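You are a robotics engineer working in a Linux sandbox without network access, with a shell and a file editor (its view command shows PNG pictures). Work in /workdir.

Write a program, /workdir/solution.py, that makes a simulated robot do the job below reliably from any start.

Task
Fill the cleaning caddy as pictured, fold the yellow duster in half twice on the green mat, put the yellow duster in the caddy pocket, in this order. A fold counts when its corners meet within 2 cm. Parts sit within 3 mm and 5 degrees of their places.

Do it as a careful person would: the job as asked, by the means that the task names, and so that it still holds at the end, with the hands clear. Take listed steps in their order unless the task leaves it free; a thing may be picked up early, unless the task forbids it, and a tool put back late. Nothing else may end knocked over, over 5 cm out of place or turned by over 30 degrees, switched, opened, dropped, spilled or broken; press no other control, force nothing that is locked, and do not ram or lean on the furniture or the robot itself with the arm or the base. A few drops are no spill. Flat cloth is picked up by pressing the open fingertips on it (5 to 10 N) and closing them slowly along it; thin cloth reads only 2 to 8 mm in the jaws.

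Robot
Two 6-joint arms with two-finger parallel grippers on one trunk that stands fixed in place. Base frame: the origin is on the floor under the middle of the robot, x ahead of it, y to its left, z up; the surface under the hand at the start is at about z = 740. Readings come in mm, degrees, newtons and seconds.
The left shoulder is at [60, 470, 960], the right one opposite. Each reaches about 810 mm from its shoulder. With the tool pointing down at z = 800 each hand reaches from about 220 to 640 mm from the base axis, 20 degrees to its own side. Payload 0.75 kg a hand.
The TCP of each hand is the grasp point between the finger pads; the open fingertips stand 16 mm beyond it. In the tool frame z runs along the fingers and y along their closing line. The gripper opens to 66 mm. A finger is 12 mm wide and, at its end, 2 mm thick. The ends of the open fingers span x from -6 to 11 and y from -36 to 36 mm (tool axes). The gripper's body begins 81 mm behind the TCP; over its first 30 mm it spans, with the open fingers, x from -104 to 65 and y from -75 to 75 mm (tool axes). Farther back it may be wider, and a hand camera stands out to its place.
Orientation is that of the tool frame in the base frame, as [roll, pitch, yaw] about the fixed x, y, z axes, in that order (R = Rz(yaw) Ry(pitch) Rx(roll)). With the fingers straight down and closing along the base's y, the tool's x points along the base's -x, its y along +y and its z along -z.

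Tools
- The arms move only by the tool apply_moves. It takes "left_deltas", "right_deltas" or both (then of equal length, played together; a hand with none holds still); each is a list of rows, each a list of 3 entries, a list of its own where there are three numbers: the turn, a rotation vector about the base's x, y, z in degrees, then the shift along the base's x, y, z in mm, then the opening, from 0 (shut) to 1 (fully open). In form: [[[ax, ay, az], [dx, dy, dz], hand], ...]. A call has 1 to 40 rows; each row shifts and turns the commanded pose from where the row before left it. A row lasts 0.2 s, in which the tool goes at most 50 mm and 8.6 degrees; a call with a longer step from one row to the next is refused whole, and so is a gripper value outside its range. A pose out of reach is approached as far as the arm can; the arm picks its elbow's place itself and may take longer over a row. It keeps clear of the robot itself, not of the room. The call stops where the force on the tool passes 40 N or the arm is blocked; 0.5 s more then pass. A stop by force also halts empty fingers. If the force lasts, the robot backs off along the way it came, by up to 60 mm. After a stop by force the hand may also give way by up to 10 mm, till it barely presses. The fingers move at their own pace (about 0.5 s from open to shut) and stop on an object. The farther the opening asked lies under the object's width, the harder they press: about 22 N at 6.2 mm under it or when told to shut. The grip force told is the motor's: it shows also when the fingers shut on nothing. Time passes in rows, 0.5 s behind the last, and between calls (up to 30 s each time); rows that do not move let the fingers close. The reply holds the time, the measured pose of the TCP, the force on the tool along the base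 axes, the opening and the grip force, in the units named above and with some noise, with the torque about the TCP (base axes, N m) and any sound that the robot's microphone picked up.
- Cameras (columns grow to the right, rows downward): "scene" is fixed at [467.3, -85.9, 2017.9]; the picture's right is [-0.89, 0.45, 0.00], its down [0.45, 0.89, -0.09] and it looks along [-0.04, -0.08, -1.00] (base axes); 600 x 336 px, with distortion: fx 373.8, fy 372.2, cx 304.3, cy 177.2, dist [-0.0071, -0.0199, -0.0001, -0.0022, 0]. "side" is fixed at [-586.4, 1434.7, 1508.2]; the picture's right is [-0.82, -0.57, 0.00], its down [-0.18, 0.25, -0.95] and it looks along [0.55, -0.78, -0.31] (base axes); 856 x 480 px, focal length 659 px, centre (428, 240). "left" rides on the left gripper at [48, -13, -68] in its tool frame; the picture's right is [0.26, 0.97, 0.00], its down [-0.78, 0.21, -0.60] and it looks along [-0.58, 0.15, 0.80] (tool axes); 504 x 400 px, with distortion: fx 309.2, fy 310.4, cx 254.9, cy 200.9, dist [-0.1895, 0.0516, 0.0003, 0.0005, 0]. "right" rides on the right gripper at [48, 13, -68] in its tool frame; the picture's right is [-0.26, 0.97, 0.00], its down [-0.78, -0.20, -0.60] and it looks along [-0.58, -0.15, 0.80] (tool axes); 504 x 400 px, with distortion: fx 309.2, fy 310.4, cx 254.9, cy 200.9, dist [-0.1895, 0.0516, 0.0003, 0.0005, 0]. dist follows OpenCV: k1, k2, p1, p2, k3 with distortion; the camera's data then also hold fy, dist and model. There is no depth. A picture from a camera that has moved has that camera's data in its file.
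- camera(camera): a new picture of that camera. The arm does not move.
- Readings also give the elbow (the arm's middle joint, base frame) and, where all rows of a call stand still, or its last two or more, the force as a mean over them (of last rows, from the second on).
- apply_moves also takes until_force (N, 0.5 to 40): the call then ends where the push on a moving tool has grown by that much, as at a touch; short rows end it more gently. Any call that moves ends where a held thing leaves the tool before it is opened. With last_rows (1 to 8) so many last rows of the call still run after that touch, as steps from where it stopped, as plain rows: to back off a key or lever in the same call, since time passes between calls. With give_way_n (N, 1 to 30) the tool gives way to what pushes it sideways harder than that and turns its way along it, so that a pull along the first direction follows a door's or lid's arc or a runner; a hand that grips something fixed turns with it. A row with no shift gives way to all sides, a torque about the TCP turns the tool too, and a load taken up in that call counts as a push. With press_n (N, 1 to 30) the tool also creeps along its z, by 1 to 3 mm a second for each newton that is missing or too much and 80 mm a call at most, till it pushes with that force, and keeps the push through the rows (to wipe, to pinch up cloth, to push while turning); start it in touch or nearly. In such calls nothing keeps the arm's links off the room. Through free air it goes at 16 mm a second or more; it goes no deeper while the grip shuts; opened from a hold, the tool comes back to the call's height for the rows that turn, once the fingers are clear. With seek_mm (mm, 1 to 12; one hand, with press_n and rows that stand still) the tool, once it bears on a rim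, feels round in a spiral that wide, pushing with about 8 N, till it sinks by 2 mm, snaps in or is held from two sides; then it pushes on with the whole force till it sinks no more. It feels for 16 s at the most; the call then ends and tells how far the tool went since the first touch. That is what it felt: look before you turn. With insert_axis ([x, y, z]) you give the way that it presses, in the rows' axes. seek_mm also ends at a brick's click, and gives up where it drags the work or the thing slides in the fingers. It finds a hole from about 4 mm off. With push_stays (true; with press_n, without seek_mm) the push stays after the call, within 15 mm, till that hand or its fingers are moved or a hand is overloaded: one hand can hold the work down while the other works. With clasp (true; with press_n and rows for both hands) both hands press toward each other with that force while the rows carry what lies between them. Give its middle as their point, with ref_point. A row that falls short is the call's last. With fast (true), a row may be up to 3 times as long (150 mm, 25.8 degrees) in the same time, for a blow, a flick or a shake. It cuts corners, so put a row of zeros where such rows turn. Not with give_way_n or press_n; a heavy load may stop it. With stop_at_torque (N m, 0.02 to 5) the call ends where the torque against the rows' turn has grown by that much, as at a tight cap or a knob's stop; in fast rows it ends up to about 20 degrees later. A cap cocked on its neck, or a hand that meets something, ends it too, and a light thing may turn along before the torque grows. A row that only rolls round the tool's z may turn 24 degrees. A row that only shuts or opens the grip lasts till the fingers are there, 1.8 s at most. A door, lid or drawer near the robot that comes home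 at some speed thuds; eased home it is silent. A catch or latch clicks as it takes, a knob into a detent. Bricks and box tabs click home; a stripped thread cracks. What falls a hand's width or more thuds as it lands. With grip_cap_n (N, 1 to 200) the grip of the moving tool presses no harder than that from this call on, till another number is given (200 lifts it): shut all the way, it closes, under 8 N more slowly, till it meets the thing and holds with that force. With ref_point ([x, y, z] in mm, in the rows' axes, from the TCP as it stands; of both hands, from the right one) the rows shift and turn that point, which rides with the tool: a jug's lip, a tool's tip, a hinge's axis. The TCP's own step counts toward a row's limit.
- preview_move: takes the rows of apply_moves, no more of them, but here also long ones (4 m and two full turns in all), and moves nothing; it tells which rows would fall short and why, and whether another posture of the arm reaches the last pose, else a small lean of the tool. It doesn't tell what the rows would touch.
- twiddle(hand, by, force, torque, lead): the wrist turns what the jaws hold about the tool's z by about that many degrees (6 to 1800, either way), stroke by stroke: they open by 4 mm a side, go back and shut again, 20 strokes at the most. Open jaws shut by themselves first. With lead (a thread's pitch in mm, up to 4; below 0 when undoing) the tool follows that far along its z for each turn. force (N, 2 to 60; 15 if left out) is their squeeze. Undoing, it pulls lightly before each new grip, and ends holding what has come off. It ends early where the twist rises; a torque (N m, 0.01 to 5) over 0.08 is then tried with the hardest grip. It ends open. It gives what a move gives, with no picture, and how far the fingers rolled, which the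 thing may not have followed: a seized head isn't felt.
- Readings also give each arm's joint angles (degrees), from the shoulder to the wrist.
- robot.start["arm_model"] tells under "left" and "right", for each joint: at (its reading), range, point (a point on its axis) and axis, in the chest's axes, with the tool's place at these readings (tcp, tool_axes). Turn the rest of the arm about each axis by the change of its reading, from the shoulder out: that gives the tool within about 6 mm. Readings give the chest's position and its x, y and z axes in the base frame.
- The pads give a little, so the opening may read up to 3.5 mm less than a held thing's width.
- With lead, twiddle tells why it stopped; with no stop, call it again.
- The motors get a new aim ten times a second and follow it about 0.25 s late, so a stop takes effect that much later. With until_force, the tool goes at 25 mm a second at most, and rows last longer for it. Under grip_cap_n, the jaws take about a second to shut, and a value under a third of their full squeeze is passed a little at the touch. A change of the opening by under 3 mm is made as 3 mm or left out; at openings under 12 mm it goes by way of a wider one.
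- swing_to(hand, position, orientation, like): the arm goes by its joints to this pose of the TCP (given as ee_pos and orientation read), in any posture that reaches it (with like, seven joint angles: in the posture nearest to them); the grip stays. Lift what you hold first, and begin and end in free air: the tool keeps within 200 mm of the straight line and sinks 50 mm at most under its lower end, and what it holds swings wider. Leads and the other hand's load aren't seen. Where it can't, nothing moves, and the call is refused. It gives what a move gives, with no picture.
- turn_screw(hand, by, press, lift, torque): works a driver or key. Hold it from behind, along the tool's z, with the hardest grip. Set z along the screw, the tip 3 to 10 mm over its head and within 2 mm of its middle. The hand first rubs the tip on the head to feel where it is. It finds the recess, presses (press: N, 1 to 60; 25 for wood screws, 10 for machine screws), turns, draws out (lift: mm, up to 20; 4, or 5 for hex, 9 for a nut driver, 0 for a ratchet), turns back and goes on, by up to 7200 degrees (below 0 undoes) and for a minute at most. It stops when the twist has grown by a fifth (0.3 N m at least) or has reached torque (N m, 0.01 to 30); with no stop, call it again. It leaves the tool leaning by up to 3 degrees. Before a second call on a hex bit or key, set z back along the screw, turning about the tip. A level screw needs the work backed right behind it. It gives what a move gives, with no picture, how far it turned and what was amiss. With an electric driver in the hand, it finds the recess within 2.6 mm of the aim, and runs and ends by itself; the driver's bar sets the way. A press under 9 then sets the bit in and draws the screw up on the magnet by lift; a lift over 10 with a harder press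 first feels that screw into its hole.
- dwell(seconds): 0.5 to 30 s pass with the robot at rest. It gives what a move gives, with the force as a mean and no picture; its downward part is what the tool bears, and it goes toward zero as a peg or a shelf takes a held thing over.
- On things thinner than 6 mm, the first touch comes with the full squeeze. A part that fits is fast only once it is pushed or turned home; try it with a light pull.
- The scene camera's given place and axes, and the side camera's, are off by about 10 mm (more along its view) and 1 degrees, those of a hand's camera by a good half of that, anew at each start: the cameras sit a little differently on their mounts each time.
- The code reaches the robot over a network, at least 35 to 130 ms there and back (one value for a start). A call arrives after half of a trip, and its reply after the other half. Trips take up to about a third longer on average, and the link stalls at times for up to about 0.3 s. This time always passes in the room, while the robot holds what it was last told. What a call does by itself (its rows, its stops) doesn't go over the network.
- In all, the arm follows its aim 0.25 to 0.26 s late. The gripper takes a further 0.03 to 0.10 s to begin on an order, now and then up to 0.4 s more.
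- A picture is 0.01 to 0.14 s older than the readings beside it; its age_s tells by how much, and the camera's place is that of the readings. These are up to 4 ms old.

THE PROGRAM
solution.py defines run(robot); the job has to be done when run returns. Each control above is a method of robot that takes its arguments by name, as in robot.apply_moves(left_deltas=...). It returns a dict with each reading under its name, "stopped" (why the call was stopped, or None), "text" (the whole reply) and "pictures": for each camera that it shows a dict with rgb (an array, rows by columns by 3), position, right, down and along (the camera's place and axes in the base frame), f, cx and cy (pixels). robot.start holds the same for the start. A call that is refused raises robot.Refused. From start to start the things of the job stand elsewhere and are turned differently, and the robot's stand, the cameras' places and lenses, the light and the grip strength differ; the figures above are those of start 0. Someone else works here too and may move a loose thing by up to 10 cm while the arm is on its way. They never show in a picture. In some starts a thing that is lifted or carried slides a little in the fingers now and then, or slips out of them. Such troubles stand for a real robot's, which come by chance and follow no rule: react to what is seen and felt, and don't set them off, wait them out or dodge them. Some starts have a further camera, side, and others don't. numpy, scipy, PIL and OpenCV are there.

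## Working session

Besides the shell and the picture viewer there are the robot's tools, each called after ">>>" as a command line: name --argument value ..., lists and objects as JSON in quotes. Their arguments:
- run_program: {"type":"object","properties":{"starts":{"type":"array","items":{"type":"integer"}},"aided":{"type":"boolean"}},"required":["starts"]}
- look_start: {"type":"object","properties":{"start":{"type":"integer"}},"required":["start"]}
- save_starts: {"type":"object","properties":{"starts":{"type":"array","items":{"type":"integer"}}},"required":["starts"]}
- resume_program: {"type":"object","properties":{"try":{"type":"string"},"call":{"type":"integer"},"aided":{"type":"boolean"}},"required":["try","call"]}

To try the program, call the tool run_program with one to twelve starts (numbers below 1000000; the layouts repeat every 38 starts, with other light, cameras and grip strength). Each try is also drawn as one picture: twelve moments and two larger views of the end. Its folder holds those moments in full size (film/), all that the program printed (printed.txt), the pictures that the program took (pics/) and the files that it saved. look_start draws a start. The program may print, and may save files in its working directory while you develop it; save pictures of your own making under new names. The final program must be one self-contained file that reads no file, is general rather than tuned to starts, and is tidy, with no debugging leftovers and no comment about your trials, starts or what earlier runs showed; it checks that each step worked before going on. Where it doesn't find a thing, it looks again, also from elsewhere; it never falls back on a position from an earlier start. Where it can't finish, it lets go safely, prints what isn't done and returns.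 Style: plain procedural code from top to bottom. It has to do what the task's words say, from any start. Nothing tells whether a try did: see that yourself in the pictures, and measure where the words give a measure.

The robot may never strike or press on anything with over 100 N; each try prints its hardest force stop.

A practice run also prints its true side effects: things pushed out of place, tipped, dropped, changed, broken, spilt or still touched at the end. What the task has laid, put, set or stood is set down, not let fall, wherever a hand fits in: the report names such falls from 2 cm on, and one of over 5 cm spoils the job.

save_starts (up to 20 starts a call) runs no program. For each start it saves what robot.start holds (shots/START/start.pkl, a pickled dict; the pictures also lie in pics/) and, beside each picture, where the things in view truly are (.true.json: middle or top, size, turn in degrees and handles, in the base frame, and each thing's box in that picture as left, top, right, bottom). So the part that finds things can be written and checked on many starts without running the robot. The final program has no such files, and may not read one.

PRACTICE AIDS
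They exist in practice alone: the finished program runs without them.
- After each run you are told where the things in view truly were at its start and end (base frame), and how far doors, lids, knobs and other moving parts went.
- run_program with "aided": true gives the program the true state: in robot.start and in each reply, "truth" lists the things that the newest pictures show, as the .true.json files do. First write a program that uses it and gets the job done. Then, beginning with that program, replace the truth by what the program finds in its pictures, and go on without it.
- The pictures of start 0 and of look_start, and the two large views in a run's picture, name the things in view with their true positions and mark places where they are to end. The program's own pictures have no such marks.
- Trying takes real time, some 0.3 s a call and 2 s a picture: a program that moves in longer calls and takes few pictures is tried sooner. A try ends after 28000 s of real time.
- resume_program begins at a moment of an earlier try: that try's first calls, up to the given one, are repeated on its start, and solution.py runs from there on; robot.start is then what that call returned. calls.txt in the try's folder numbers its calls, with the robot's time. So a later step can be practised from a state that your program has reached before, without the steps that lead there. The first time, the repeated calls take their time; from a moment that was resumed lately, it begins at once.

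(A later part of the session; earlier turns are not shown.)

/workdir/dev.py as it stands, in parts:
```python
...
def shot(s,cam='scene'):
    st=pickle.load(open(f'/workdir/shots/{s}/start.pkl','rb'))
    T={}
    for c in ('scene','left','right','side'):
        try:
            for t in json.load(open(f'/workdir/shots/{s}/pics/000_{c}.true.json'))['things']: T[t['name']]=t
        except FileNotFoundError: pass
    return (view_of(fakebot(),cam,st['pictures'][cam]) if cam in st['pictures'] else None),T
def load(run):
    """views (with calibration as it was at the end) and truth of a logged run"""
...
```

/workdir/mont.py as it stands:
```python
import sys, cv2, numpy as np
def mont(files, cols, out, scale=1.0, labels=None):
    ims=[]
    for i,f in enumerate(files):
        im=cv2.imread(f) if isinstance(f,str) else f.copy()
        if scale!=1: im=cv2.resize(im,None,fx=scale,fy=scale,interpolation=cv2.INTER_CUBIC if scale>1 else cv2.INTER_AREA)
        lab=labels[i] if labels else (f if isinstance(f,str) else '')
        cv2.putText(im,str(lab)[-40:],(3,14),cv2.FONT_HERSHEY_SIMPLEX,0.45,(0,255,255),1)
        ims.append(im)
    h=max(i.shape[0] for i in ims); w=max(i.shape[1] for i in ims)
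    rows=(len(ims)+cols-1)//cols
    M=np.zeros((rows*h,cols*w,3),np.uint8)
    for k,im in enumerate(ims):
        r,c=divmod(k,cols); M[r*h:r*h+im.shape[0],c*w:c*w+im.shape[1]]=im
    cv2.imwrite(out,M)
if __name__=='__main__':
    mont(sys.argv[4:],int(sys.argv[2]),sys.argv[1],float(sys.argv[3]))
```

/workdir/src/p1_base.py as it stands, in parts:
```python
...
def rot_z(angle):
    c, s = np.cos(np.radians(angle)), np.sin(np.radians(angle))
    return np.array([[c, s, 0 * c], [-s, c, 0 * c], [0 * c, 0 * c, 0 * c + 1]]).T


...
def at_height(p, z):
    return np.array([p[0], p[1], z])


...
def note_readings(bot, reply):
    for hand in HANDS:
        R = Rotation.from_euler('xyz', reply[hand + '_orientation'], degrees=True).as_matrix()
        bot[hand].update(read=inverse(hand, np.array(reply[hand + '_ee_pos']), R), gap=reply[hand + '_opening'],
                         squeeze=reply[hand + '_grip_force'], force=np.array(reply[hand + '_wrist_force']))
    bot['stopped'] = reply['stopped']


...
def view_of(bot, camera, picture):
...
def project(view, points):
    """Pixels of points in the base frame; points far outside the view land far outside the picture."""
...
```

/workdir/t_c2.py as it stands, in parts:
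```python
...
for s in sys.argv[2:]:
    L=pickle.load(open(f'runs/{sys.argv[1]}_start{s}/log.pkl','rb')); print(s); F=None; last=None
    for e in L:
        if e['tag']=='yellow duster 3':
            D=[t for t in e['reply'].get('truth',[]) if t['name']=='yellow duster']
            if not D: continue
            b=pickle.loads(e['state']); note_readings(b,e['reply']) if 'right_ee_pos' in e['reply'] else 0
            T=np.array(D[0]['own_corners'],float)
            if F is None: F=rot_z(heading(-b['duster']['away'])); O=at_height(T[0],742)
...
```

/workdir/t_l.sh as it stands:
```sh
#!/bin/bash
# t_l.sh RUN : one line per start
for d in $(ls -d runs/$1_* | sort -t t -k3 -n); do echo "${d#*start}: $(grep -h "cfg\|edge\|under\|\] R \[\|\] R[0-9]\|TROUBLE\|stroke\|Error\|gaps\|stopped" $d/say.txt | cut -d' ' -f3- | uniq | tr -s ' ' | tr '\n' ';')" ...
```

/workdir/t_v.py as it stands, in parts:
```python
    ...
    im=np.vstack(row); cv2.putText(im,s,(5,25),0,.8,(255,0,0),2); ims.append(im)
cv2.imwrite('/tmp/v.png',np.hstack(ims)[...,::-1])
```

>>> run_program --starts '[3,155,162,154,170,175,0,1,7,19,22,9]' --aided true

```text
start 3: the program ran to its end; ended at 273 s after 90 calls; force stops 0; side effects: none; picture: runs/056_start3/film.png
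truly, at the start (base frame, mm): cleaning caddy middle [471.0, -455.0, 753.0], turned 103.0 degrees; contact spray can middle [559.0, 207.0, 792.0], turned -19.0 degrees; key polish bottle middle [347.0, 202.0, 788.0], turned 78.0 degrees; swab tube middle [651.0, 319.0, 782.0], turned 174.0 degrees; key brush middle [601.0, 141.0, 786.0], turned 38.0 degrees; head cleaner bottle middle [280.0, 218.0, 775.0], turned 117.0 degrees; fader grease pot middle [336.0, 336.0, 763.0], turned -179.0 degrees; dust blower middle [642.0, 230.0, 794.0], turned -72.0 degrees; cleaning cassette box middle [528.0, 308.0, 773.0], turned -57.0 degrees; screen wipes pack middle [411.0, 190.0, 770.0], turned -113.0 degrees; yellow duster middle [470.0, -66.0, 743.0], its own corners [[320.0, 75.0, 743.0], [328.0, -206.0, 744.0], [612.0, -202.0, 743.0], [603.0, 79.0, 743.0]], 100% lying open; green mat top [460.0, -85.0, 742.0], turned -90.0 degrees; caddy pocket top [543.0, -438.0, 746.0], turned 103.0 degrees; modular synth middle [490.0, 805.0, 772.0], turned -90.0 degrees; yellow patch plug middle [387.0, 634.0, 745.0], turned -176.0 degrees; yellow patch plug middle [343.0, 634.0, 745.0], turned -177.0 degrees
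truly, at the end (base frame, mm): cleaning caddy middle [471.0, -455.0, 753.0], turned 103.0 degrees; contact spray can middle [559.0, 207.0, 792.0], turned -19.0 degrees; key polish bottle middle [347.0, 202.0, 788.0], turned 78.0 degrees; swab tube middle [651.0, 319.0, 782.0], turned 174.0 degrees; key brush middle [601.0, 141.0, 786.0], turned 38.0 degrees; head cleaner bottle middle [280.0, 218.0, 775.0], turned 117.0 degrees; fader grease pot middle [336.0, 336.0, 763.0], turned -179.0 degrees; dust blower middle [642.0, 230.0, 794.0], turned -72.0 degrees; cleaning cassette box middle [528.0, 308.0, 773.0], turned -57.0 degrees; screen wipes pack middle [411.0, 190.0, 770.0], turned -113.0 degrees; yellow duster middle [546.0, -436.0, 757.0], its own corners [[474.0, -407.0, 751.0], [464.0, -396.0, 763.0], [465.0, -393.0, 755.0], [469.0, -396.0, 747.0]], 26% lying open; green mat top [460.0, -85.0, 742.0], turned -90.0 degrees; caddy pocket top [543.0, -438.0, 746.0], turned 103.0 degrees; yellow patch plug middle [343.0, 634.0, 745.0], turned -177.0 degrees; yellow patch plug middle [387.0, 634.0, 745.0], turned -176.0 degrees; yellow patch lead middle [365.0, 537.0, 742.0]

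start 155: the program ran to its end; ended at 165 s after 43 calls; force stops 0; side effects: none; picture: runs/056_start155/film.png
truly, at the start (base frame, mm): cleaning caddy middle [472.0, -455.0, 753.0], turned 103.0 degrees; contact spray can middle [559.0, 207.0, 792.0], turned -19.0 degrees; key polish bottle middle [347.0, 202.0, 788.0], turned 78.0 degrees; swab tube middle [651.0, 319.0, 782.0], turned 174.0 degrees; key brush middle [601.0, 141.0, 786.0], turned 38.0 degrees; head cleaner bottle middle [280.0, 218.0, 775.0], turned 117.0 degrees; fader grease pot middle [336.0, 336.0, 763.0], turned -179.0 degrees; dust blower middle [642.0, 230.0, 794.0], turned -72.0 degrees; cleaning cassette box middle [528.0, 308.0, 773.0], turned -57.0 degrees; screen wipes pack middle [411.0, 190.0, 770.0], turned -113.0 degrees; yellow duster middle [470.0, -66.0, 743.0], its own corners [[320.0, 75.0, 743.0], [328.0, -206.0, 744.0], [612.0, -202.0, 743.0], [603.0, 79.0, 743.0]], 100% lying open; green mat top [460.0, -85.0, 742.0], turned -90.0 degrees; caddy pocket top [543.0, -438.0, 746.0], turned 103.0 degrees; caddy leaflet middle [738.0, -78.0, 873.0], turned -91.0 degrees
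truly, at the end (base frame, mm): cleaning caddy middle [472.0, -455.0, 753.0], turned 103.0 degrees; contact spray can middle [559.0, 207.0, 792.0], turned -19.0 degrees; key polish bottle middle [347.0, 202.0, 788.0], turned 78.0 degrees; swab tube middle [651.0, 319.0, 782.0], turned 174.0 degrees; key brush middle [601.0, 141.0, 786.0], turned 38.0 degrees; head cleaner bottle middle [280.0, 218.0, 775.0], turned 117.0 degrees; fader grease pot middle [336.0, 336.0, 763.0], turned -179.0 degrees; dust blower middle [642.0, 230.0, 794.0], turned -72.0 degrees; cleaning cassette box middle [528.0, 308.0, 773.0], turned -57.0 degrees; screen wipes pack middle [411.0, 190.0, 770.0], turned -113.0 degrees; yellow duster middle [555.0, -425.0, 752.0], its own corners [[481.0, -374.0, 748.0], [473.0, -388.0, 760.0], [468.0, -389.0, 755.0], [483.0, -397.0, 747.0]], 27% lying open; green mat top [460.0, -85.0, 742.0], turned -90.0 degrees; caddy pocket top [543.0, -438.0, 746.0], turned 103.0 degrees; yellow patch plug middle [343.0, 634.0, 745.0], turned -177.0 degrees; yellow patch plug middle [387.0, 634.0, 745.0], turned -176.0 degrees; yellow patch lead middle [365.0, 537.0, 742.0]

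start 162: the program ran to its end; ended at 162 s after 49 calls; force stops 0; side effects: none; picture: runs/056_start162/film.png
truly, at the start (base frame, mm): cleaning caddy middle [443.0, -311.0, 753.0], turned -96.0 degrees; contact spray can middle [368.0, 250.0, 792.0], turned 6.0 degrees; key polish bottle middle [639.0, 492.0, 788.0], turned -37.0 degrees; swab tube middle [292.0, 253.0, 782.0], turned 145.0 degrees; key brush middle [758.0, 355.0, 786.0], turned -107.0 degrees; head cleaner bottle middle [435.0, 260.0, 775.0], turned 7.0 degrees; fader grease pot middle [651.0, 317.0, 763.0], turned -16.0 degrees; dust blower middle [539.0, 456.0, 794.0], turned 82.0 degrees; cleaning cassette box middle [513.0, 307.0, 773.0], turned -86.0 degrees; screen wipes pack middle [394.0, 375.0, 770.0], turned -65.0 degrees; yellow duster middle [479.0, 5.0, 743.0], its own corners [[324.0, 141.0, 743.0], [342.0, -139.0, 744.0], [625.0, -126.0, 743.0], [607.0, 154.0, 743.0]], 100% lying open; green mat top [460.0, 15.0, 742.0], turned -90.0 degrees; caddy pocket top [370.0, -304.0, 746.0], turned -96.0 degrees; yellow patch plug middle [343.0, 734.0, 745.0], turned -177.0 degrees; yellow patch plug middle [387.0, 734.0, 745.0], turned -176.0 degrees; yellow patch lead middle [365.0, 637.0, 742.0]
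truly, at the end (base frame, mm): cleaning caddy middle [443.0, -311.0, 753.0], turned -96.0 degrees; contact spray can middle [368.0, 250.0, 792.0], turned 6.0 degrees; key polish bottle middle [639.0, 492.0, 788.0], turned -37.0 degrees; swab tube middle [292.0, 253.0, 782.0], turned 145.0 degrees; key brush middle [758.0, 355.0, 786.0], turned -107.0 degrees; head cleaner bottle middle [435.0, 260.0, 775.0], turned 7.0 degrees; fader grease pot middle [651.0, 317.0, 763.0], turned -16.0 degrees; dust blower middle [539.0, 456.0, 794.0], turned 82.0 degrees; cleaning cassette box middle [513.0, 307.0, 773.0], turned -86.0 degrees; screen wipes pack middle [394.0, 375.0, 770.0], turned -65.0 degrees; yellow duster middle [370.0, -316.0, 752.0], its own corners [[316.0, -241.0, 747.0], [313.0, -255.0, 754.0], [308.0, -250.0, 749.0], [308.0, -253.0, 747.0]], 26% lying open; green mat top [460.0, 15.0, 742.0], turned -90.0 degrees; caddy pocket top [370.0, -304.0, 746.0], turned -96.0 degrees; yellow patch lead middle [365.0, 637.0, 742.0]; yellow patch plug middle [343.0, 734.0, 745.0], turned -177.0 degrees; yellow patch plug middle [387.0, 734.0, 745.0], turned -176.0 degrees

start 154: the program ran to its end; ended at 170 s after 52 calls; force stops 0; side effects: none; picture: runs/056_start154/film.png
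truly, at the start (base frame, mm): cleaning caddy middle [475.0, -413.0, 753.0], turned 97.0 degrees; contact spray can middle [777.0, 230.0, 792.0], turned 134.0 degrees; key polish bottle middle [531.0, 404.0, 788.0], turned -45.0 degrees; swab tube middle [747.0, 389.0, 782.0], turned 0.0 degrees; key brush middle [536.0, 268.0, 786.0], turned 174.0 degrees; head cleaner bottle middle [594.0, 229.0, 775.0], turned -6.0 degrees; fader grease pot middle [611.0, 324.0, 763.0], turned 71.0 degrees; dust blower middle [357.0, 399.0, 794.0], turned 70.0 degrees; cleaning cassette box middle [460.0, 236.0, 773.0], turned -110.0 degrees; screen wipes pack middle [439.0, 324.0, 770.0], turned 158.0 degrees; yellow duster middle [511.0, -36.0, 743.0], its own corners [[354.0, 98.0, 743.0], [376.0, -182.0, 744.0], [659.0, -165.0, 743.0], [637.0, 115.0, 743.0]], 100% lying open; green mat top [510.0, -35.0, 742.0], turned -90.0 degrees; caddy pocket top [548.0, -404.0, 746.0], turned 97.0 degrees; yellow patch plug middle [393.0, 684.0, 745.0], turned -177.0 degrees; yellow patch plug middle [437.0, 684.0, 745.0], turned -176.0 degrees; yellow patch lead middle [415.0, 587.0, 742.0]
truly, at the end (base frame, mm): cleaning caddy middle [475.0, -413.0, 753.0], turned 97.0 degrees; contact spray can middle [777.0, 230.0, 792.0], turned 134.0 degrees; key polish bottle middle [531.0, 404.0, 788.0], turned -45.0 degrees; swab tube middle [747.0, 389.0, 782.0], turned 0.0 degrees; key brush middle [536.0, 268.0, 786.0], turned 174.0 degrees; head cleaner bottle middle [594.0, 229.0, 775.0], turned -6.0 degrees; fader grease pot middle [611.0, 324.0, 763.0], turned 71.0 degrees; dust blower middle [357.0, 399.0, 794.0], turned 70.0 degrees; cleaning cassette box middle [460.0, 236.0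, 773.0], turned -110.0 degrees; screen wipes pack middle [439.0, 324.0, 770.0], turned 158.0 degrees; yellow duster middle [552.0, -413.0, 752.0], its own corners [[491.0, -349.0, 747.0], [486.0, -350.0, 763.0], [483.0, -348.0, 761.0], [493.0, -366.0, 748.0]], 28% lying open; green mat top [510.0, -35.0, 742.0], turned -90.0 degrees; caddy pocket top [548.0, -404.0, 746.0], turned 97.0 degrees; yellow patch plug middle [393.0, 684.0, 745.0], turned -177.0 degrees; yellow patch lead middle [415.0, 587.0, 742.0]; yellow patch plug middle [437.0, 684.0, 745.0], turned -176.0 degrees

start 170: the program ran to its end; ended at 161 s after 44 calls; force stops 0; side effects: none; picture: runs/056_start170/film.png
truly, at the start (base frame, mm): cleaning caddy middle [494.0, -403.0, 754.0], turned -173.0 degrees; contact spray can middle [699.0, 207.0, 792.0], turned -84.0 degrees; key polish bottle middle [694.0, 271.0, 788.0], turned -34.0 degrees; swab tube middle [631.0, 362.0, 782.0], turned -159.0 degrees; key brush middle [514.0, 349.0, 786.0], turned -107.0 degrees; head cleaner bottle middle [459.0, 350.0, 775.0], turned -42.0 degrees; fader grease pot middle [371.0, 222.0, 763.0], turned 136.0 degrees; dust blower middle [486.0, 217.0, 794.0], turned -28.0 degrees; cleaning cassette box middle [312.0, 327.0, 773.0], turned -48.0 degrees; screen wipes pack middle [600.0, 292.0, 770.0], turned 99.0 degrees; yellow duster middle [461.0, -36.0, 743.0], its own corners [[304.0, 98.0, 743.0], [326.0, -182.0, 744.0], [609.0, -165.0, 743.0], [587.0, 115.0, 743.0]], 100% lying open; green mat top [460.0, -35.0, 742.0], turned -90.0 degrees; caddy pocket top [485.0, -330.0, 747.0], turned -173.0 degrees; caddy leaflet middle [745.0, -44.0, 873.0], turned -91.0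 degrees; orange patch lead middle [455.0, 512.0, 742.0]; purple patch lead middle [545.0, 512.0, 742.0]
truly, at the end (base frame, mm): cleaning caddy middle [494.0, -403.0, 754.0], turned -173.0 degrees; contact spray can middle [699.0, 207.0, 792.0], turned -84.0 degrees; key polish bottle middle [694.0, 271.0, 788.0], turned -34.0 degrees; swab tube middle [631.0, 362.0, 782.0], turned -159.0 degrees; key brush middle [514.0, 349.0, 786.0], turned -107.0 degrees; head cleaner bottle middle [459.0, 350.0, 775.0], turned -42.0 degrees; fader grease pot middle [371.0, 222.0, 763.0], turned 136.0 degrees; dust blower middle [486.0, 217.0, 794.0], turned -28.0 degrees; cleaning cassette box middle [312.0, 327.0, 773.0], turned -48.0 degrees; screen wipes pack middle [600.0, 292.0, 770.0], turned 99.0 degrees; yellow duster middle [496.0, -331.0, 758.0], its own corners [[428.0, -281.0, 749.0], [419.0, -286.0, 754.0], [415.0, -286.0, 749.0], [422.0, -288.0, 749.0]], 26% lying open; green mat top [460.0, -35.0, 742.0], turned -90.0 degrees; caddy pocket top [485.0, -330.0, 747.0], turned -173.0 degrees; yellow patch plug middle [343.0, 684.0, 745.0], turned -177.0 degrees; yellow patch lead middle [365.0, 587.0, 742.0]; yellow patch plug middle [387.0, 684.0, 745.0], turned -176.0 degrees

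start 175: the program ran to its end; ended at 167 s after 45 calls; force stops 0; side effects: none; picture: runs/056_start175/film.png
truly, at the start (base frame, mm): cleaning caddy middle [445.0, -397.0, 753.0], turned -88.0 degrees; contact spray can middle [428.0, 225.0, 792.0], turned -55.0 degrees; key polish bottle middle [324.0, 210.0, 788.0], turned 58.0 degrees; swab tube middle [487.0, 259.0, 782.0], turned 95.0 degrees; key brush middle [703.0, 208.0, 786.0], turned 179.0 degrees; head cleaner bottle middle [582.0, 425.0, 775.0], turned -60.0 degrees; fader grease pot middle [584.0, 343.0, 763.0], turned -160.0 degrees; dust blower middle [583.0, 219.0, 794.0], turned -102.0 degrees; cleaning cassette box middle [376.0, 317.0, 773.0], turned -55.0 degrees; screen wipes pack middle [254.0, 311.0, 770.0], turned -109.0 degrees; yellow duster middle [406.0, -12.0, 743.0], its own corners [[254.0, 127.0, 743.0], [266.0, -154.0, 744.0], [550.0, -146.0, 743.0], [537.0, 135.0, 743.0]], 100% lying open; green mat top [410.0, -35.0, 742.0], turned -90.0 degrees; caddy pocket top [371.0, -400.0, 746.0], turned -88.0 degrees; caddy leaflet middle [694.0, -47.0, 873.0], turned -91.0 degrees; orange patch lead middle [405.0, 512.0, 742.0]
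truly, at the end (base frame, mm): cleaning caddy middle [445.0, -397.0, 753.0], turned -88.0 degrees; contact spray can middle [428.0, 225.0, 792.0], turned -55.0 degrees; key polish bottle middle [324.0, 210.0, 788.0], turned 58.0 degrees; swab tube middle [487.0, 259.0, 782.0], turned 95.0 degrees; key brush middle [703.0, 208.0, 786.0], turned 179.0 degrees; head cleaner bottle middle [582.0, 425.0, 775.0], turned -60.0 degrees; fader grease pot middle [584.0, 343.0, 763.0], turned -160.0 degrees; dust blower middle [583.0, 219.0, 794.0], turned -102.0 degrees; cleaning cassette box middle [376.0, 317.0, 773.0], turned -55.0 degrees; screen wipes pack middle [254.0, 311.0, 770.0], turned -109.0 degrees; yellow duster middle [382.0, -393.0, 754.0], its own corners [[321.0, -348.0, 747.0], [308.0, -341.0, 754.0], [303.0, -344.0, 747.0], [307.0, -351.0, 747.0]], 27% lying open; green mat top [410.0, -35.0, 742.0], turned -90.0 degrees; caddy pocket top [371.0, -400.0, 746.0], turned -88.0 degrees; yellow patch lead middle [315.0, 587.0, 742.0]; orange patch plug middle [383.0, 609.0, 745.0], turned -177.0 degrees; orange patch lead middle [405.0, 512.0, 742.0]

start 0: the program ran to its end; ended at 66 s after 20 calls; force stops 0; side effects: none; picture: runs/056_start0/film.png
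truly, at the start (base frame, mm): cleaning caddy middle [496.0, -529.0, 753.0], turned -92.0 degrees; contact spray can middle [306.0, 272.0, 792.0], turned -56.0 degrees; key polish bottle middle [548.0, 134.0, 788.0], turned 142.0 degrees; swab tube middle [579.0, 216.0, 782.0], turned -48.0 degrees; key brush middle [475.0, 73.0, 786.0], turned -59.0 degrees; head cleaner bottle middle [617.0, 140.0, 775.0], turned -5.0 degrees; fader grease pot middle [309.0, 60.0, 763.0], turned -157.0 degrees; dust blower middle [489.0, 254.0, 794.0], turned -165.0 degrees; cleaning cassette box middle [459.0, 160.0, 773.0], turned -109.0 degrees; screen wipes pack middle [415.0, 66.0, 770.0], turned -98.0 degrees; yellow duster middle [414.0, -217.0, 743.0], its own corners [[252.0, -90.0, 743.0], [285.0, -369.0, 744.0], [567.0, -340.0, 743.0], [534.0, -61.0, 743.0]], 100% lying open; green mat top [410.0, -185.0, 742.0], turned -90.0 degrees; caddy pocket top [423.0, -527.0, 746.0], turned -92.0 degrees; modular synth middle [440.0, 705.0, 772.0], turned -90.0 degrees; yellow patch plug middle [337.0, 534.0, 745.0], turned -176.0 degrees; yellow patch plug middle [293.0, 534.0, 745.0], turned -177.0 degrees
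truly, at the end (base frame, mm): cleaning caddy middle [496.0, -529.0, 753.0], turned -92.0 degrees; contact spray can middle [306.0, 272.0, 792.0], turned -56.0 degrees; key polish bottle middle [548.0, 134.0, 788.0], turned 142.0 degrees; swab tube middle [579.0, 216.0, 782.0], turned -48.0 degrees; key brush middle [475.0, 73.0, 786.0], turned -59.0 degrees; head cleaner bottle middle [617.0, 140.0, 775.0], turned -5.0 degrees; fader grease pot middle [309.0, 60.0, 763.0], turned -157.0 degrees; dust blower middle [489.0, 254.0, 794.0], turned -165.0 degrees; cleaning cassette box middle [459.0, 160.0, 773.0], turned -109.0 degrees; screen wipes pack middle [414.0, 66.0, 770.0], turned -98.0 degrees; yellow duster middle [373.0, -122.0, 744.0], its own corners [[317.0, 28.0, 742.0], [297.0, -252.0, 745.0], [293.0, -255.0, 743.0], [320.0, 24.0, 741.0]], 54% lying open; green mat top [410.0, -185.0, 742.0], turned -90.0 degrees; caddy pocket top [423.0, -527.0, 746.0], turned -92.0 degrees; yellow patch plug middle [293.0, 534.0, 745.0], turned -177.0 degrees; yellow patch plug middle [337.0, 534.0, 745.0], turned -176.0 degrees; modular synth middle [440.0, 705.0, 772.0], turned -90.0 degrees
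Mishap: the duster lies out of the reach of both hands

start 1: the program ran to its end; ended at 176 s after 49 calls; force stops 0; side effects: none; picture: runs/056_start1/film.png
truly, at the start (base frame, mm): cleaning caddy middle [454.0, -427.0, 753.0], turned 91.0 degrees; contact spray can middle [535.0, 214.0, 792.0], turned -46.0 degrees; key polish bottle middle [466.0, 107.0, 788.0], turned 100.0 degrees; swab tube middle [693.0, 181.0, 782.0], turned 66.0 degrees; key brush middle [515.0, 309.0, 786.0], turned 68.0 degrees; head cleaner bottle middle [622.0, 248.0, 775.0], turned 74.0 degrees; fader grease pot middle [319.0, 132.0, 763.0], turned -145.0 degrees; dust blower middle [622.0, 160.0, 794.0], turned 43.0 degrees; cleaning cassette box middle [337.0, 254.0, 773.0], turned -65.0 degrees; screen wipes pack middle [390.0, 117.0, 770.0], turned 102.0 degrees; yellow duster middle [461.0, -136.0, 743.0], its own corners [[304.0, -2.0, 743.0], [326.0, -282.0, 744.0], [609.0, -265.0, 743.0], [587.0, 15.0, 743.0]], 100% lying open; green mat top [460.0, -135.0, 742.0], turned -90.0 degrees; caddy pocket top [527.0, -427.0, 746.0], turned 91.0 degrees; yellow patch plug middle [387.0, 584.0, 745.0], turned -176.0 degrees; yellow patch plug middle [343.0, 584.0, 745.0], turned -177.0 degrees; modular synth middle [490.0, 755.0, 772.0], turned -90.0 degrees
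truly, at the end (base frame, mm): cleaning caddy middle [454.0, -427.0, 753.0], turned 91.0 degrees; contact spray can middle [535.0, 214.0, 792.0], turned -46.0 degrees; key polish bottle middle [466.0, 107.0, 788.0], turned 100.0 degrees; swab tube middle [693.0, 181.0, 782.0], turned 66.0 degrees; key brush middle [515.0, 309.0, 786.0], turned 68.0 degrees; head cleaner bottle middle [622.0, 248.0, 775.0], turned 74.0 degrees; fader grease pot middle [319.0, 132.0, 763.0], turned -145.0 degrees; dust blower middle [622.0, 160.0, 794.0], turned 43.0 degrees; cleaning cassette box middle [337.0, 254.0, 773.0], turned -65.0 degrees; screen wipes pack middle [390.0, 117.0, 770.0], turned 102.0 degrees; yellow duster middle [533.0, -431.0, 754.0], its own corners [[461.0, -375.0, 747.0], [469.0, -380.0, 755.0], [455.0, -375.0, 751.0], [460.0, -391.0, 747.0]], 27% lying open; green mat top [460.0, -135.0, 742.0], turned -90.0 degrees; caddy pocket top [527.0, -427.0, 746.0], turned 91.0 degrees; yellow patch plug middle [343.0, 584.0, 745.0], turned -177.0 degrees; yellow patch plug middle [387.0, 584.0, 745.0], turned -176.0 degrees; yellow patch lead middle [365.0, 487.0, 742.0]

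start 7: the program ran to its end; ended at 161 s after 44 calls; force stops 0; side effects: none; picture: runs/056_start7/film.png
truly, at the start (base frame, mm): cleaning caddy middle [473.0, -357.0, 753.0], turned -84.0 degrees; contact spray can middle [543.0, 362.0, 792.0], turned 81.0 degrees; key polish bottle middle [475.0, 301.0, 788.0], turned -53.0 degrees; swab tube middle [368.0, 369.0, 782.0], turned -47.0 degrees; key brush middle [684.0, 293.0, 786.0], turned 179.0 degrees; head cleaner bottle middle [593.0, 316.0, 775.0], turned 91.0 degrees; fader grease pot middle [294.0, 228.0, 763.0], turned -141.0 degrees; dust blower middle [317.0, 438.0, 794.0], turned -31.0 degrees; cleaning cassette box middle [452.0, 413.0, 773.0], turned -81.0 degrees; screen wipes pack middle [392.0, 285.0, 770.0], turned 8.0 degrees; yellow duster middle [481.0, 5.0, 743.0], its own corners [[325.0, 140.0, 743.0], [345.0, -140.0, 744.0], [628.0, -125.0, 743.0], [608.0, 155.0, 743.0]], 100% lying open; green mat top [460.0, 15.0, 742.0], turned -90.0 degrees; caddy pocket top [400.0, -365.0, 746.0], turned -84.0 degrees
truly, at the end (base frame, mm): cleaning caddy middle [473.0, -357.0, 753.0], turned -84.0 degrees; contact spray can middle [543.0, 362.0, 792.0], turned 81.0 degrees; key polish bottle middle [475.0, 301.0, 788.0], turned -53.0 degrees; swab tube middle [368.0, 369.0, 782.0], turned -47.0 degrees; key brush middle [684.0, 293.0, 786.0], turned 179.0 degrees; head cleaner bottle middle [593.0, 316.0, 775.0], turned 91.0 degrees; fader grease pot middle [294.0, 228.0, 763.0], turned -141.0 degrees; dust blower middle [317.0, 438.0, 794.0], turned -31.0 degrees; cleaning cassette box middle [452.0, 413.0, 773.0], turned -81.0 degrees; screen wipes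 pack middle [392.0, 285.0, 770.0], turned 8.0 degrees; yellow duster middle [411.0, -369.0, 759.0], its own corners [[347.0, -320.0, 747.0], [353.0, -299.0, 752.0], [350.0, -301.0, 747.0], [350.0, -315.0, 747.0]], 24% lying open; green mat top [460.0, 15.0, 742.0], turned -90.0 degrees; caddy pocket top [400.0, -365.0, 746.0], turned -84.0 degrees; yellow patch lead middle [365.0, 637.0, 742.0]; yellow patch plug middle [343.0, 734.0, 745.0], turned -177.0 degrees; yellow patch plug middle [387.0, 734.0, 745.0], turned -176.0 degrees

start 19: the program ran to its end; ended at 171 s after 46 calls; force stops 0; side effects: none; picture: runs/056_start19/film.png
truly, at the start (base frame, mm): cleaning caddy middle [528.0, -528.0, 753.0], turned -82.0 degrees; contact spray can middle [281.0, 149.0, 792.0], turned 72.0 degrees; key polish bottle middle [514.0, 255.0, 788.0], turned 165.0 degrees; swab tube middle [446.0, 125.0, 782.0], turned 69.0 degrees; key brush middle [517.0, 108.0, 786.0], turned 135.0 degrees; head cleaner bottle middle [569.0, 129.0, 775.0], turned 9.0 degrees; fader grease pot middle [626.0, 246.0, 763.0], turned -4.0 degrees; dust blower middle [378.0, 120.0, 794.0], turned -99.0 degrees; cleaning cassette box middle [456.0, 211.0, 773.0], turned -86.0 degrees; screen wipes pack middle [404.0, 190.0, 770.0], turned -125.0 degrees; yellow duster middle [454.0, -145.0, 743.0], its own corners [[304.0, -3.0, 743.0], [311.0, -284.0, 744.0], [595.0, -282.0, 743.0], [588.0, -1.0, 743.0]], 100% lying open; green mat top [460.0, -135.0, 742.0], turned -90.0 degrees; caddy pocket top [455.0, -538.0, 746.0], turned -82.0 degrees; yellow patch plug middle [387.0, 584.0, 745.0], turned -176.0 degrees; yellow patch plug middle [343.0, 584.0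, 745.0], turned -177.0 degrees; modular synth middle [490.0, 755.0, 772.0], turned -90.0 degrees
truly, at the end (base frame, mm): cleaning caddy middle [528.0, -528.0, 753.0], turned -82.0 degrees; contact spray can middle [281.0, 149.0, 792.0], turned 72.0 degrees; key polish bottle middle [514.0, 255.0, 788.0], turned 165.0 degrees; swab tube middle [446.0, 125.0, 782.0], turned 69.0 degrees; key brush middle [517.0, 108.0, 786.0], turned 135.0 degrees; head cleaner bottle middle [569.0, 129.0, 775.0], turned 9.0 degrees; fader grease pot middle [626.0, 246.0, 763.0], turned -4.0 degrees; dust blower middle [378.0, 120.0, 794.0], turned -99.0 degrees; cleaning cassette box middle [456.0, 211.0, 773.0], turned -86.0 degrees; screen wipes pack middle [404.0, 190.0, 770.0], turned -125.0 degrees; yellow duster middle [473.0, -546.0, 753.0], its own corners [[401.0, -493.0, 747.0], [395.0, -492.0, 754.0], [389.0, -495.0, 747.0], [393.0, -513.0, 747.0]], 28% lying open; green mat top [460.0, -135.0, 742.0], turned -90.0 degrees; caddy pocket top [455.0, -538.0, 746.0], turned -82.0 degrees; yellow patch plug middle [343.0, 584.0, 745.0], turned -177.0 degrees; yellow patch plug middle [387.0, 584.0, 745.0], turned -176.0 degrees; yellow patch lead middle [365.0, 487.0, 742.0]

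start 22: the program ran to its end; ended at 170 s after 44 calls; force stops 0; side effects: none; picture: runs/056_start22/film.png
truly, at the start (base frame, mm): cleaning caddy middle [495.0, -355.0, 753.0], turned -76.0 degrees; contact spray can middle [596.0, 337.0, 792.0], turned 48.0 degrees; key polish bottle middle [492.0, 408.0, 788.0], turned -14.0 degrees; swab tube middle [599.0, 433.0, 782.0], turned 35.0 degrees; key brush middle [703.0, 279.0, 786.0], turned 42.0 degrees; head cleaner bottle middle [428.0, 326.0, 775.0], turned -176.0 degrees; fader grease pot middle [308.0, 259.0, 763.0], turned -23.0 degrees; dust blower middle [685.0, 468.0, 794.0], turned 156.0 degrees; cleaning cassette box middle [297.0, 394.0, 773.0], turned -74.0 degrees; screen wipes pack middle [517.0, 243.0, 770.0], turned -168.0 degrees; yellow duster middle [448.0, 44.0, 743.0], its own corners [[297.0, 185.0, 743.0], [307.0, -96.0, 744.0], [590.0, -92.0, 743.0], [581.0, 189.0, 743.0]], 100% lying open; green mat top [460.0, 15.0, 742.0], turned -90.0 degrees; caddy pocket top [423.0, -374.0, 746.0], turned -76.0 degrees; yellow patch plug middle [343.0, 734.0, 745.0], turned -177.0 degrees; yellow patch plug middle [387.0, 734.0, 745.0], turned -176.0 degrees; yellow patch lead middle [365.0, 637.0, 742.0]
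truly, at the end (base frame, mm): cleaning caddy middle [495.0, -355.0, 753.0], turned -76.0 degrees; contact spray can middle [596.0, 337.0, 792.0], turned 48.0 degrees; key polish bottle middle [492.0, 408.0, 788.0], turned -14.0 degrees; swab tube middle [599.0, 433.0, 782.0], turned 35.0 degrees; key brush middle [703.0, 279.0, 786.0], turned 42.0 degrees; head cleaner bottle middle [428.0, 326.0, 775.0], turned -176.0 degrees; fader grease pot middle [308.0, 259.0, 763.0], turned -23.0 degrees; dust blower middle [685.0, 468.0, 794.0], turned 156.0 degrees; cleaning cassette box middle [297.0, 394.0, 773.0], turned -74.0 degrees; screen wipes pack middle [517.0, 243.0, 770.0], turned -168.0 degrees; yellow duster middle [424.0, -387.0, 751.0], its own corners [[349.0, -334.0, 747.0], [351.0, -345.0, 761.0], [345.0, -344.0, 753.0], [351.0, -359.0, 747.0]], 27% lying open; green mat top [460.0, 15.0, 742.0], turned -90.0 degrees; caddy pocket top [423.0, -374.0, 746.0], turned -76.0 degrees; yellow patch lead middle [365.0, 637.0, 742.0]; yellow patch plug middle [343.0, 734.0, 745.0], turned -177.0 degrees; yellow patch plug middle [387.0, 734.0, 745.0], turned -176.0 degrees

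start 9: the program ran to its end; ended at 172 s after 53 calls; force stops 0; side effects: none; picture: runs/056_start9/film.png
truly, at the start (base frame, mm): cleaning caddy middle [548.0, -442.0, 753.0], turned 100.0 degrees; contact spray can middle [321.0, 179.0, 792.0], turned 97.0 degrees; key polish bottle middle [556.0, 334.0, 788.0], turned 69.0 degrees; swab tube middle [721.0, 346.0, 782.0], turned -73.0 degrees; key brush middle [720.0, 283.0, 786.0], turned -155.0 degrees; head cleaner bottle middle [601.0, 258.0, 775.0], turned 149.0 degrees; fader grease pot middle [306.0, 303.0, 763.0], turned 7.0 degrees; dust blower middle [519.0, 171.0, 794.0], turned -111.0 degrees; cleaning cassette box middle [453.0, 266.0, 773.0], turned -44.0 degrees; screen wipes pack middle [298.0, 122.0, 771.0], turned -138.0 degrees; yellow duster middle [438.0, -76.0, 743.0], its own corners [[281.0, 58.0, 743.0], [303.0, -223.0, 744.0], [587.0, -204.0, 743.0], [564.0, 76.0, 743.0]], 100% lying open; green mat top [460.0, -85.0, 742.0], turned -90.0 degrees; caddy pocket top [621.0, -429.0, 746.0], turned 100.0 degrees; yellow patch plug middle [343.0, 634.0, 745.0], turned -177.0 degrees; yellow patch plug middle [387.0, 634.0, 745.0], turned -176.0 degrees; modular synth middle [490.0, 805.0, 772.0], turned -90.0 degrees
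truly, at the end (base frame, mm): cleaning caddy middle [548.0, -442.0, 753.0], turned 100.0 degrees; contact spray can middle [321.0, 179.0, 792.0], turned 97.0 degrees; key polish bottle middle [556.0, 334.0, 788.0], turned 69.0 degrees; swab tube middle [721.0, 346.0, 782.0], turned -73.0 degrees; key brush middle [720.0, 283.0, 786.0], turned -155.0 degrees; head cleaner bottle middle [601.0, 258.0, 775.0], turned 149.0 degrees; fader grease pot middle [306.0, 303.0, 763.0], turned 7.0 degrees; dust blower middle [519.0, 171.0, 794.0], turned -111.0 degrees; cleaning cassette box middle [453.0, 266.0, 773.0], turned -44.0 degrees; screen wipes pack middle [298.0, 122.0, 771.0], turned -138.0 degrees; yellow duster middle [624.0, -432.0, 751.0], its own corners [[554.0, -376.0, 747.0], [550.0, -380.0, 760.0], [542.0, -382.0, 757.0], [556.0, -399.0, 747.0]], 28% lying open; green mat top [460.0, -85.0, 742.0], turned -90.0 degrees; caddy pocket top [621.0, -429.0, 746.0], turned 100.0 degrees; yellow patch plug middle [343.0, 634.0, 745.0], turned -177.0 degrees; yellow patch plug middle [387.0, 634.0, 745.0], turned -176.0 degrees; yellow patch lead middle [365.0, 537.0, 742.0]
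```

```bash
cd /workdir; ./t_l.sh 056 | sed 's/gaps [0-9.]* [0-9.]*;R1/R1/; s/stopped in row[^;]*;/;/g; s/under [0-9]* [0-9]* //g' | cut -c1-300
```

```text
3: cfg 0;R1 [ 4 -4] [-4 -2];edge 2.5;gaps 2.9 1.9;R [5 7 5] [-2 -3 -7] z749 max 10;gaps 9.4;[ 84. 101. 98. 83.];R3 [1 4 6] [12 16 14] z763 max 19;
7: cfg 0;R1 [ 3 -3] [-4 -4];edge 2.0;gaps 4.8 2.0;R [ 8 11 3] [-8 0 -1] z750 max 11;gaps 3.7;[ 71. 101. 96. 79.];R3 [-3 -3 -6] [ 5 19 21] z752 max 22;
170: cfg 0;R1 [ 2 -4] [-5 -3];edge 2.5;gaps 3.0 3.3;R [ 7 12 4] [-7 -4 -6] z749 max 13;gaps 4.0;[ 79. 100. 98. 83.];R3 [ 7 14 10] [-5 -2 -3] z754 max 14;
19: cfg 1;R1 [ 7 -2] [-6 -1];edge 1.0;gaps 3.0 1.9;R [ 8 11 5] [-7 2 -5] z749 max 11;gaps 7.9;[ 80. 103. 85. 83.];R3 [13 12 6] [-18 1 2] z754 max 22;
155: cfg 1;R1 [ 4 -4] [-1 -3];edge -2.0;gaps 4.3 2.0;R [ 5 10 5] [-3 -4 -6] z750 max 11;gaps 4.0;[ 85. 102. 86. 80.];R3 [ 6 17 12] [-22 -10 -11] z760 max 23;
175: cfg 1;R1 [ 2 -3] [-3 -3];edge 2.5;gaps 3.3 5.9;R [ 7 10 4] [-4 -2 -5] z749 max 11;gaps 4.0;[ 85. 103. 99. 85.];R3 [14 17 11] [ 0 8 10] z754 max 18;
0: cfg 2;R1 [ 3 -4] [-4 -3];TROUBLE the duster lies out of the reach of both hands;
22: cfg 2;R1 [ 3 -3] [-6 -3];edge 2.0;gaps 6.7 1.9;R [ 8 12 7] [-7 2 -4] z749 max 12;gaps 4.6;[ 78. 105. 77. 77.];R3 [5 7 1] [-25 -9 -11] z761 max 25;
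162: cfg 2;R1 [ 3 -3] [-7 -2];edge 1.0;gaps 2.8 1.8;R [ 8 10 5] [-4 1 -6] z749 max 11;gaps 7.0;[76. 87. 76. 76.];R3 [7 7 2] [-12 -9 -14] z754 max 16;
1: cfg 3;R1 [ 5 -4] [-6 -3];edge 2.5;gaps 3.6 3.9;R [ 9 13 6] [-10 0 -6] z749 max 13;gaps 3.9;[74. 87. 79. 73.];R3 [ 4 6 -7] [-16 1 -6] z755 max 17;
9: cfg 3;R1 [ 8 -4] [-2 -4];edge -3.5;gaps 4.2 1.9;R [ 7 10 3] [-10 -2 -5] z749 max 13;gaps 4.8;[ 76. 104. 84. 75.];R3 [ 3 13 5] [-23 -3 -3] z760 max 24;
154: cfg 3;R1 [ 5 -3] [-4 -3];edge 1.5;gaps 3.1 3.7;R [10 12 7] [-9 -1 -7] z749 max 13;gaps 4.4;[74. 92. 80. 74.];R3 [-1 8 5] [-17 1 -1] z763 max 24;
```

```bash
cd /workdir && cat > t_v3.py <<'EOF'
from dev import *
ims=[]
for s in sys.argv[2:]:
    L=pickle.load(open(f'runs/{sys.argv[1]}_start{s}/log.pkl','rb'))
    E=[e for e in L if e['tag']=='yellow duster 3' and e['call']=='camera' and 'right' in e['reply']['pictures']]
    e=E[-1]; b=pickle.loads(e['state']); note_readings(b,e['reply']) if 'right_ee_pos' in e['reply'] else 0
    v=view_of(b,'right',e['reply']['pictures']['right'])
    T=[t for x in L if x['n']<=e['n'] for t in x['reply'].get('truth',[]) if t['name']=='yellow duster'][-1]
    M=[t for x in L for t in x['reply'].get('truth',[]) if t['name']=='green mat'][-1]
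    C=np.array([at_height(b['mat'],0)+rot_z(b['mat'][2])@(np.array(c,float)-at_height(M['top'],0)) for c in T['own_corners']])
    px=project(v,C); im=cv2.resize(e['reply']['pictures']['right']['rgb'],None,fx=2.5,fy=2.5,interpolation=cv2.INTER_CUBIC)
    for i,p in enumerate(px): cv2.circle(im,tuple(int(x) for x in p*2.5),3,(255,0,0),-1); cv2.putText(im,str(i),tuple(int(x) for x in p*2.5+4),0,.5,(0,0,255),1)
    c=(px.mean(0)*2.5).astype(int); im=cv2.copyMakeBorder(im,250,250,250,250,0)[c[1]:c[1]+500,c[0]:c[0]+500].copy()
    cv2.putText(im,s,(5,25),0,.8,(255,0,0),2); ims.append(im)
n=(len(ims)+1)//2
cv2.imwrite('/tmp/v.png',np.vstack([np.hstack(ims[:n]),np.hstack(ims[-n:])])[...,::-1])
EOF
python3 t_v3.py 056 9 154 22 155 7 3
```

```text
(no output)
```

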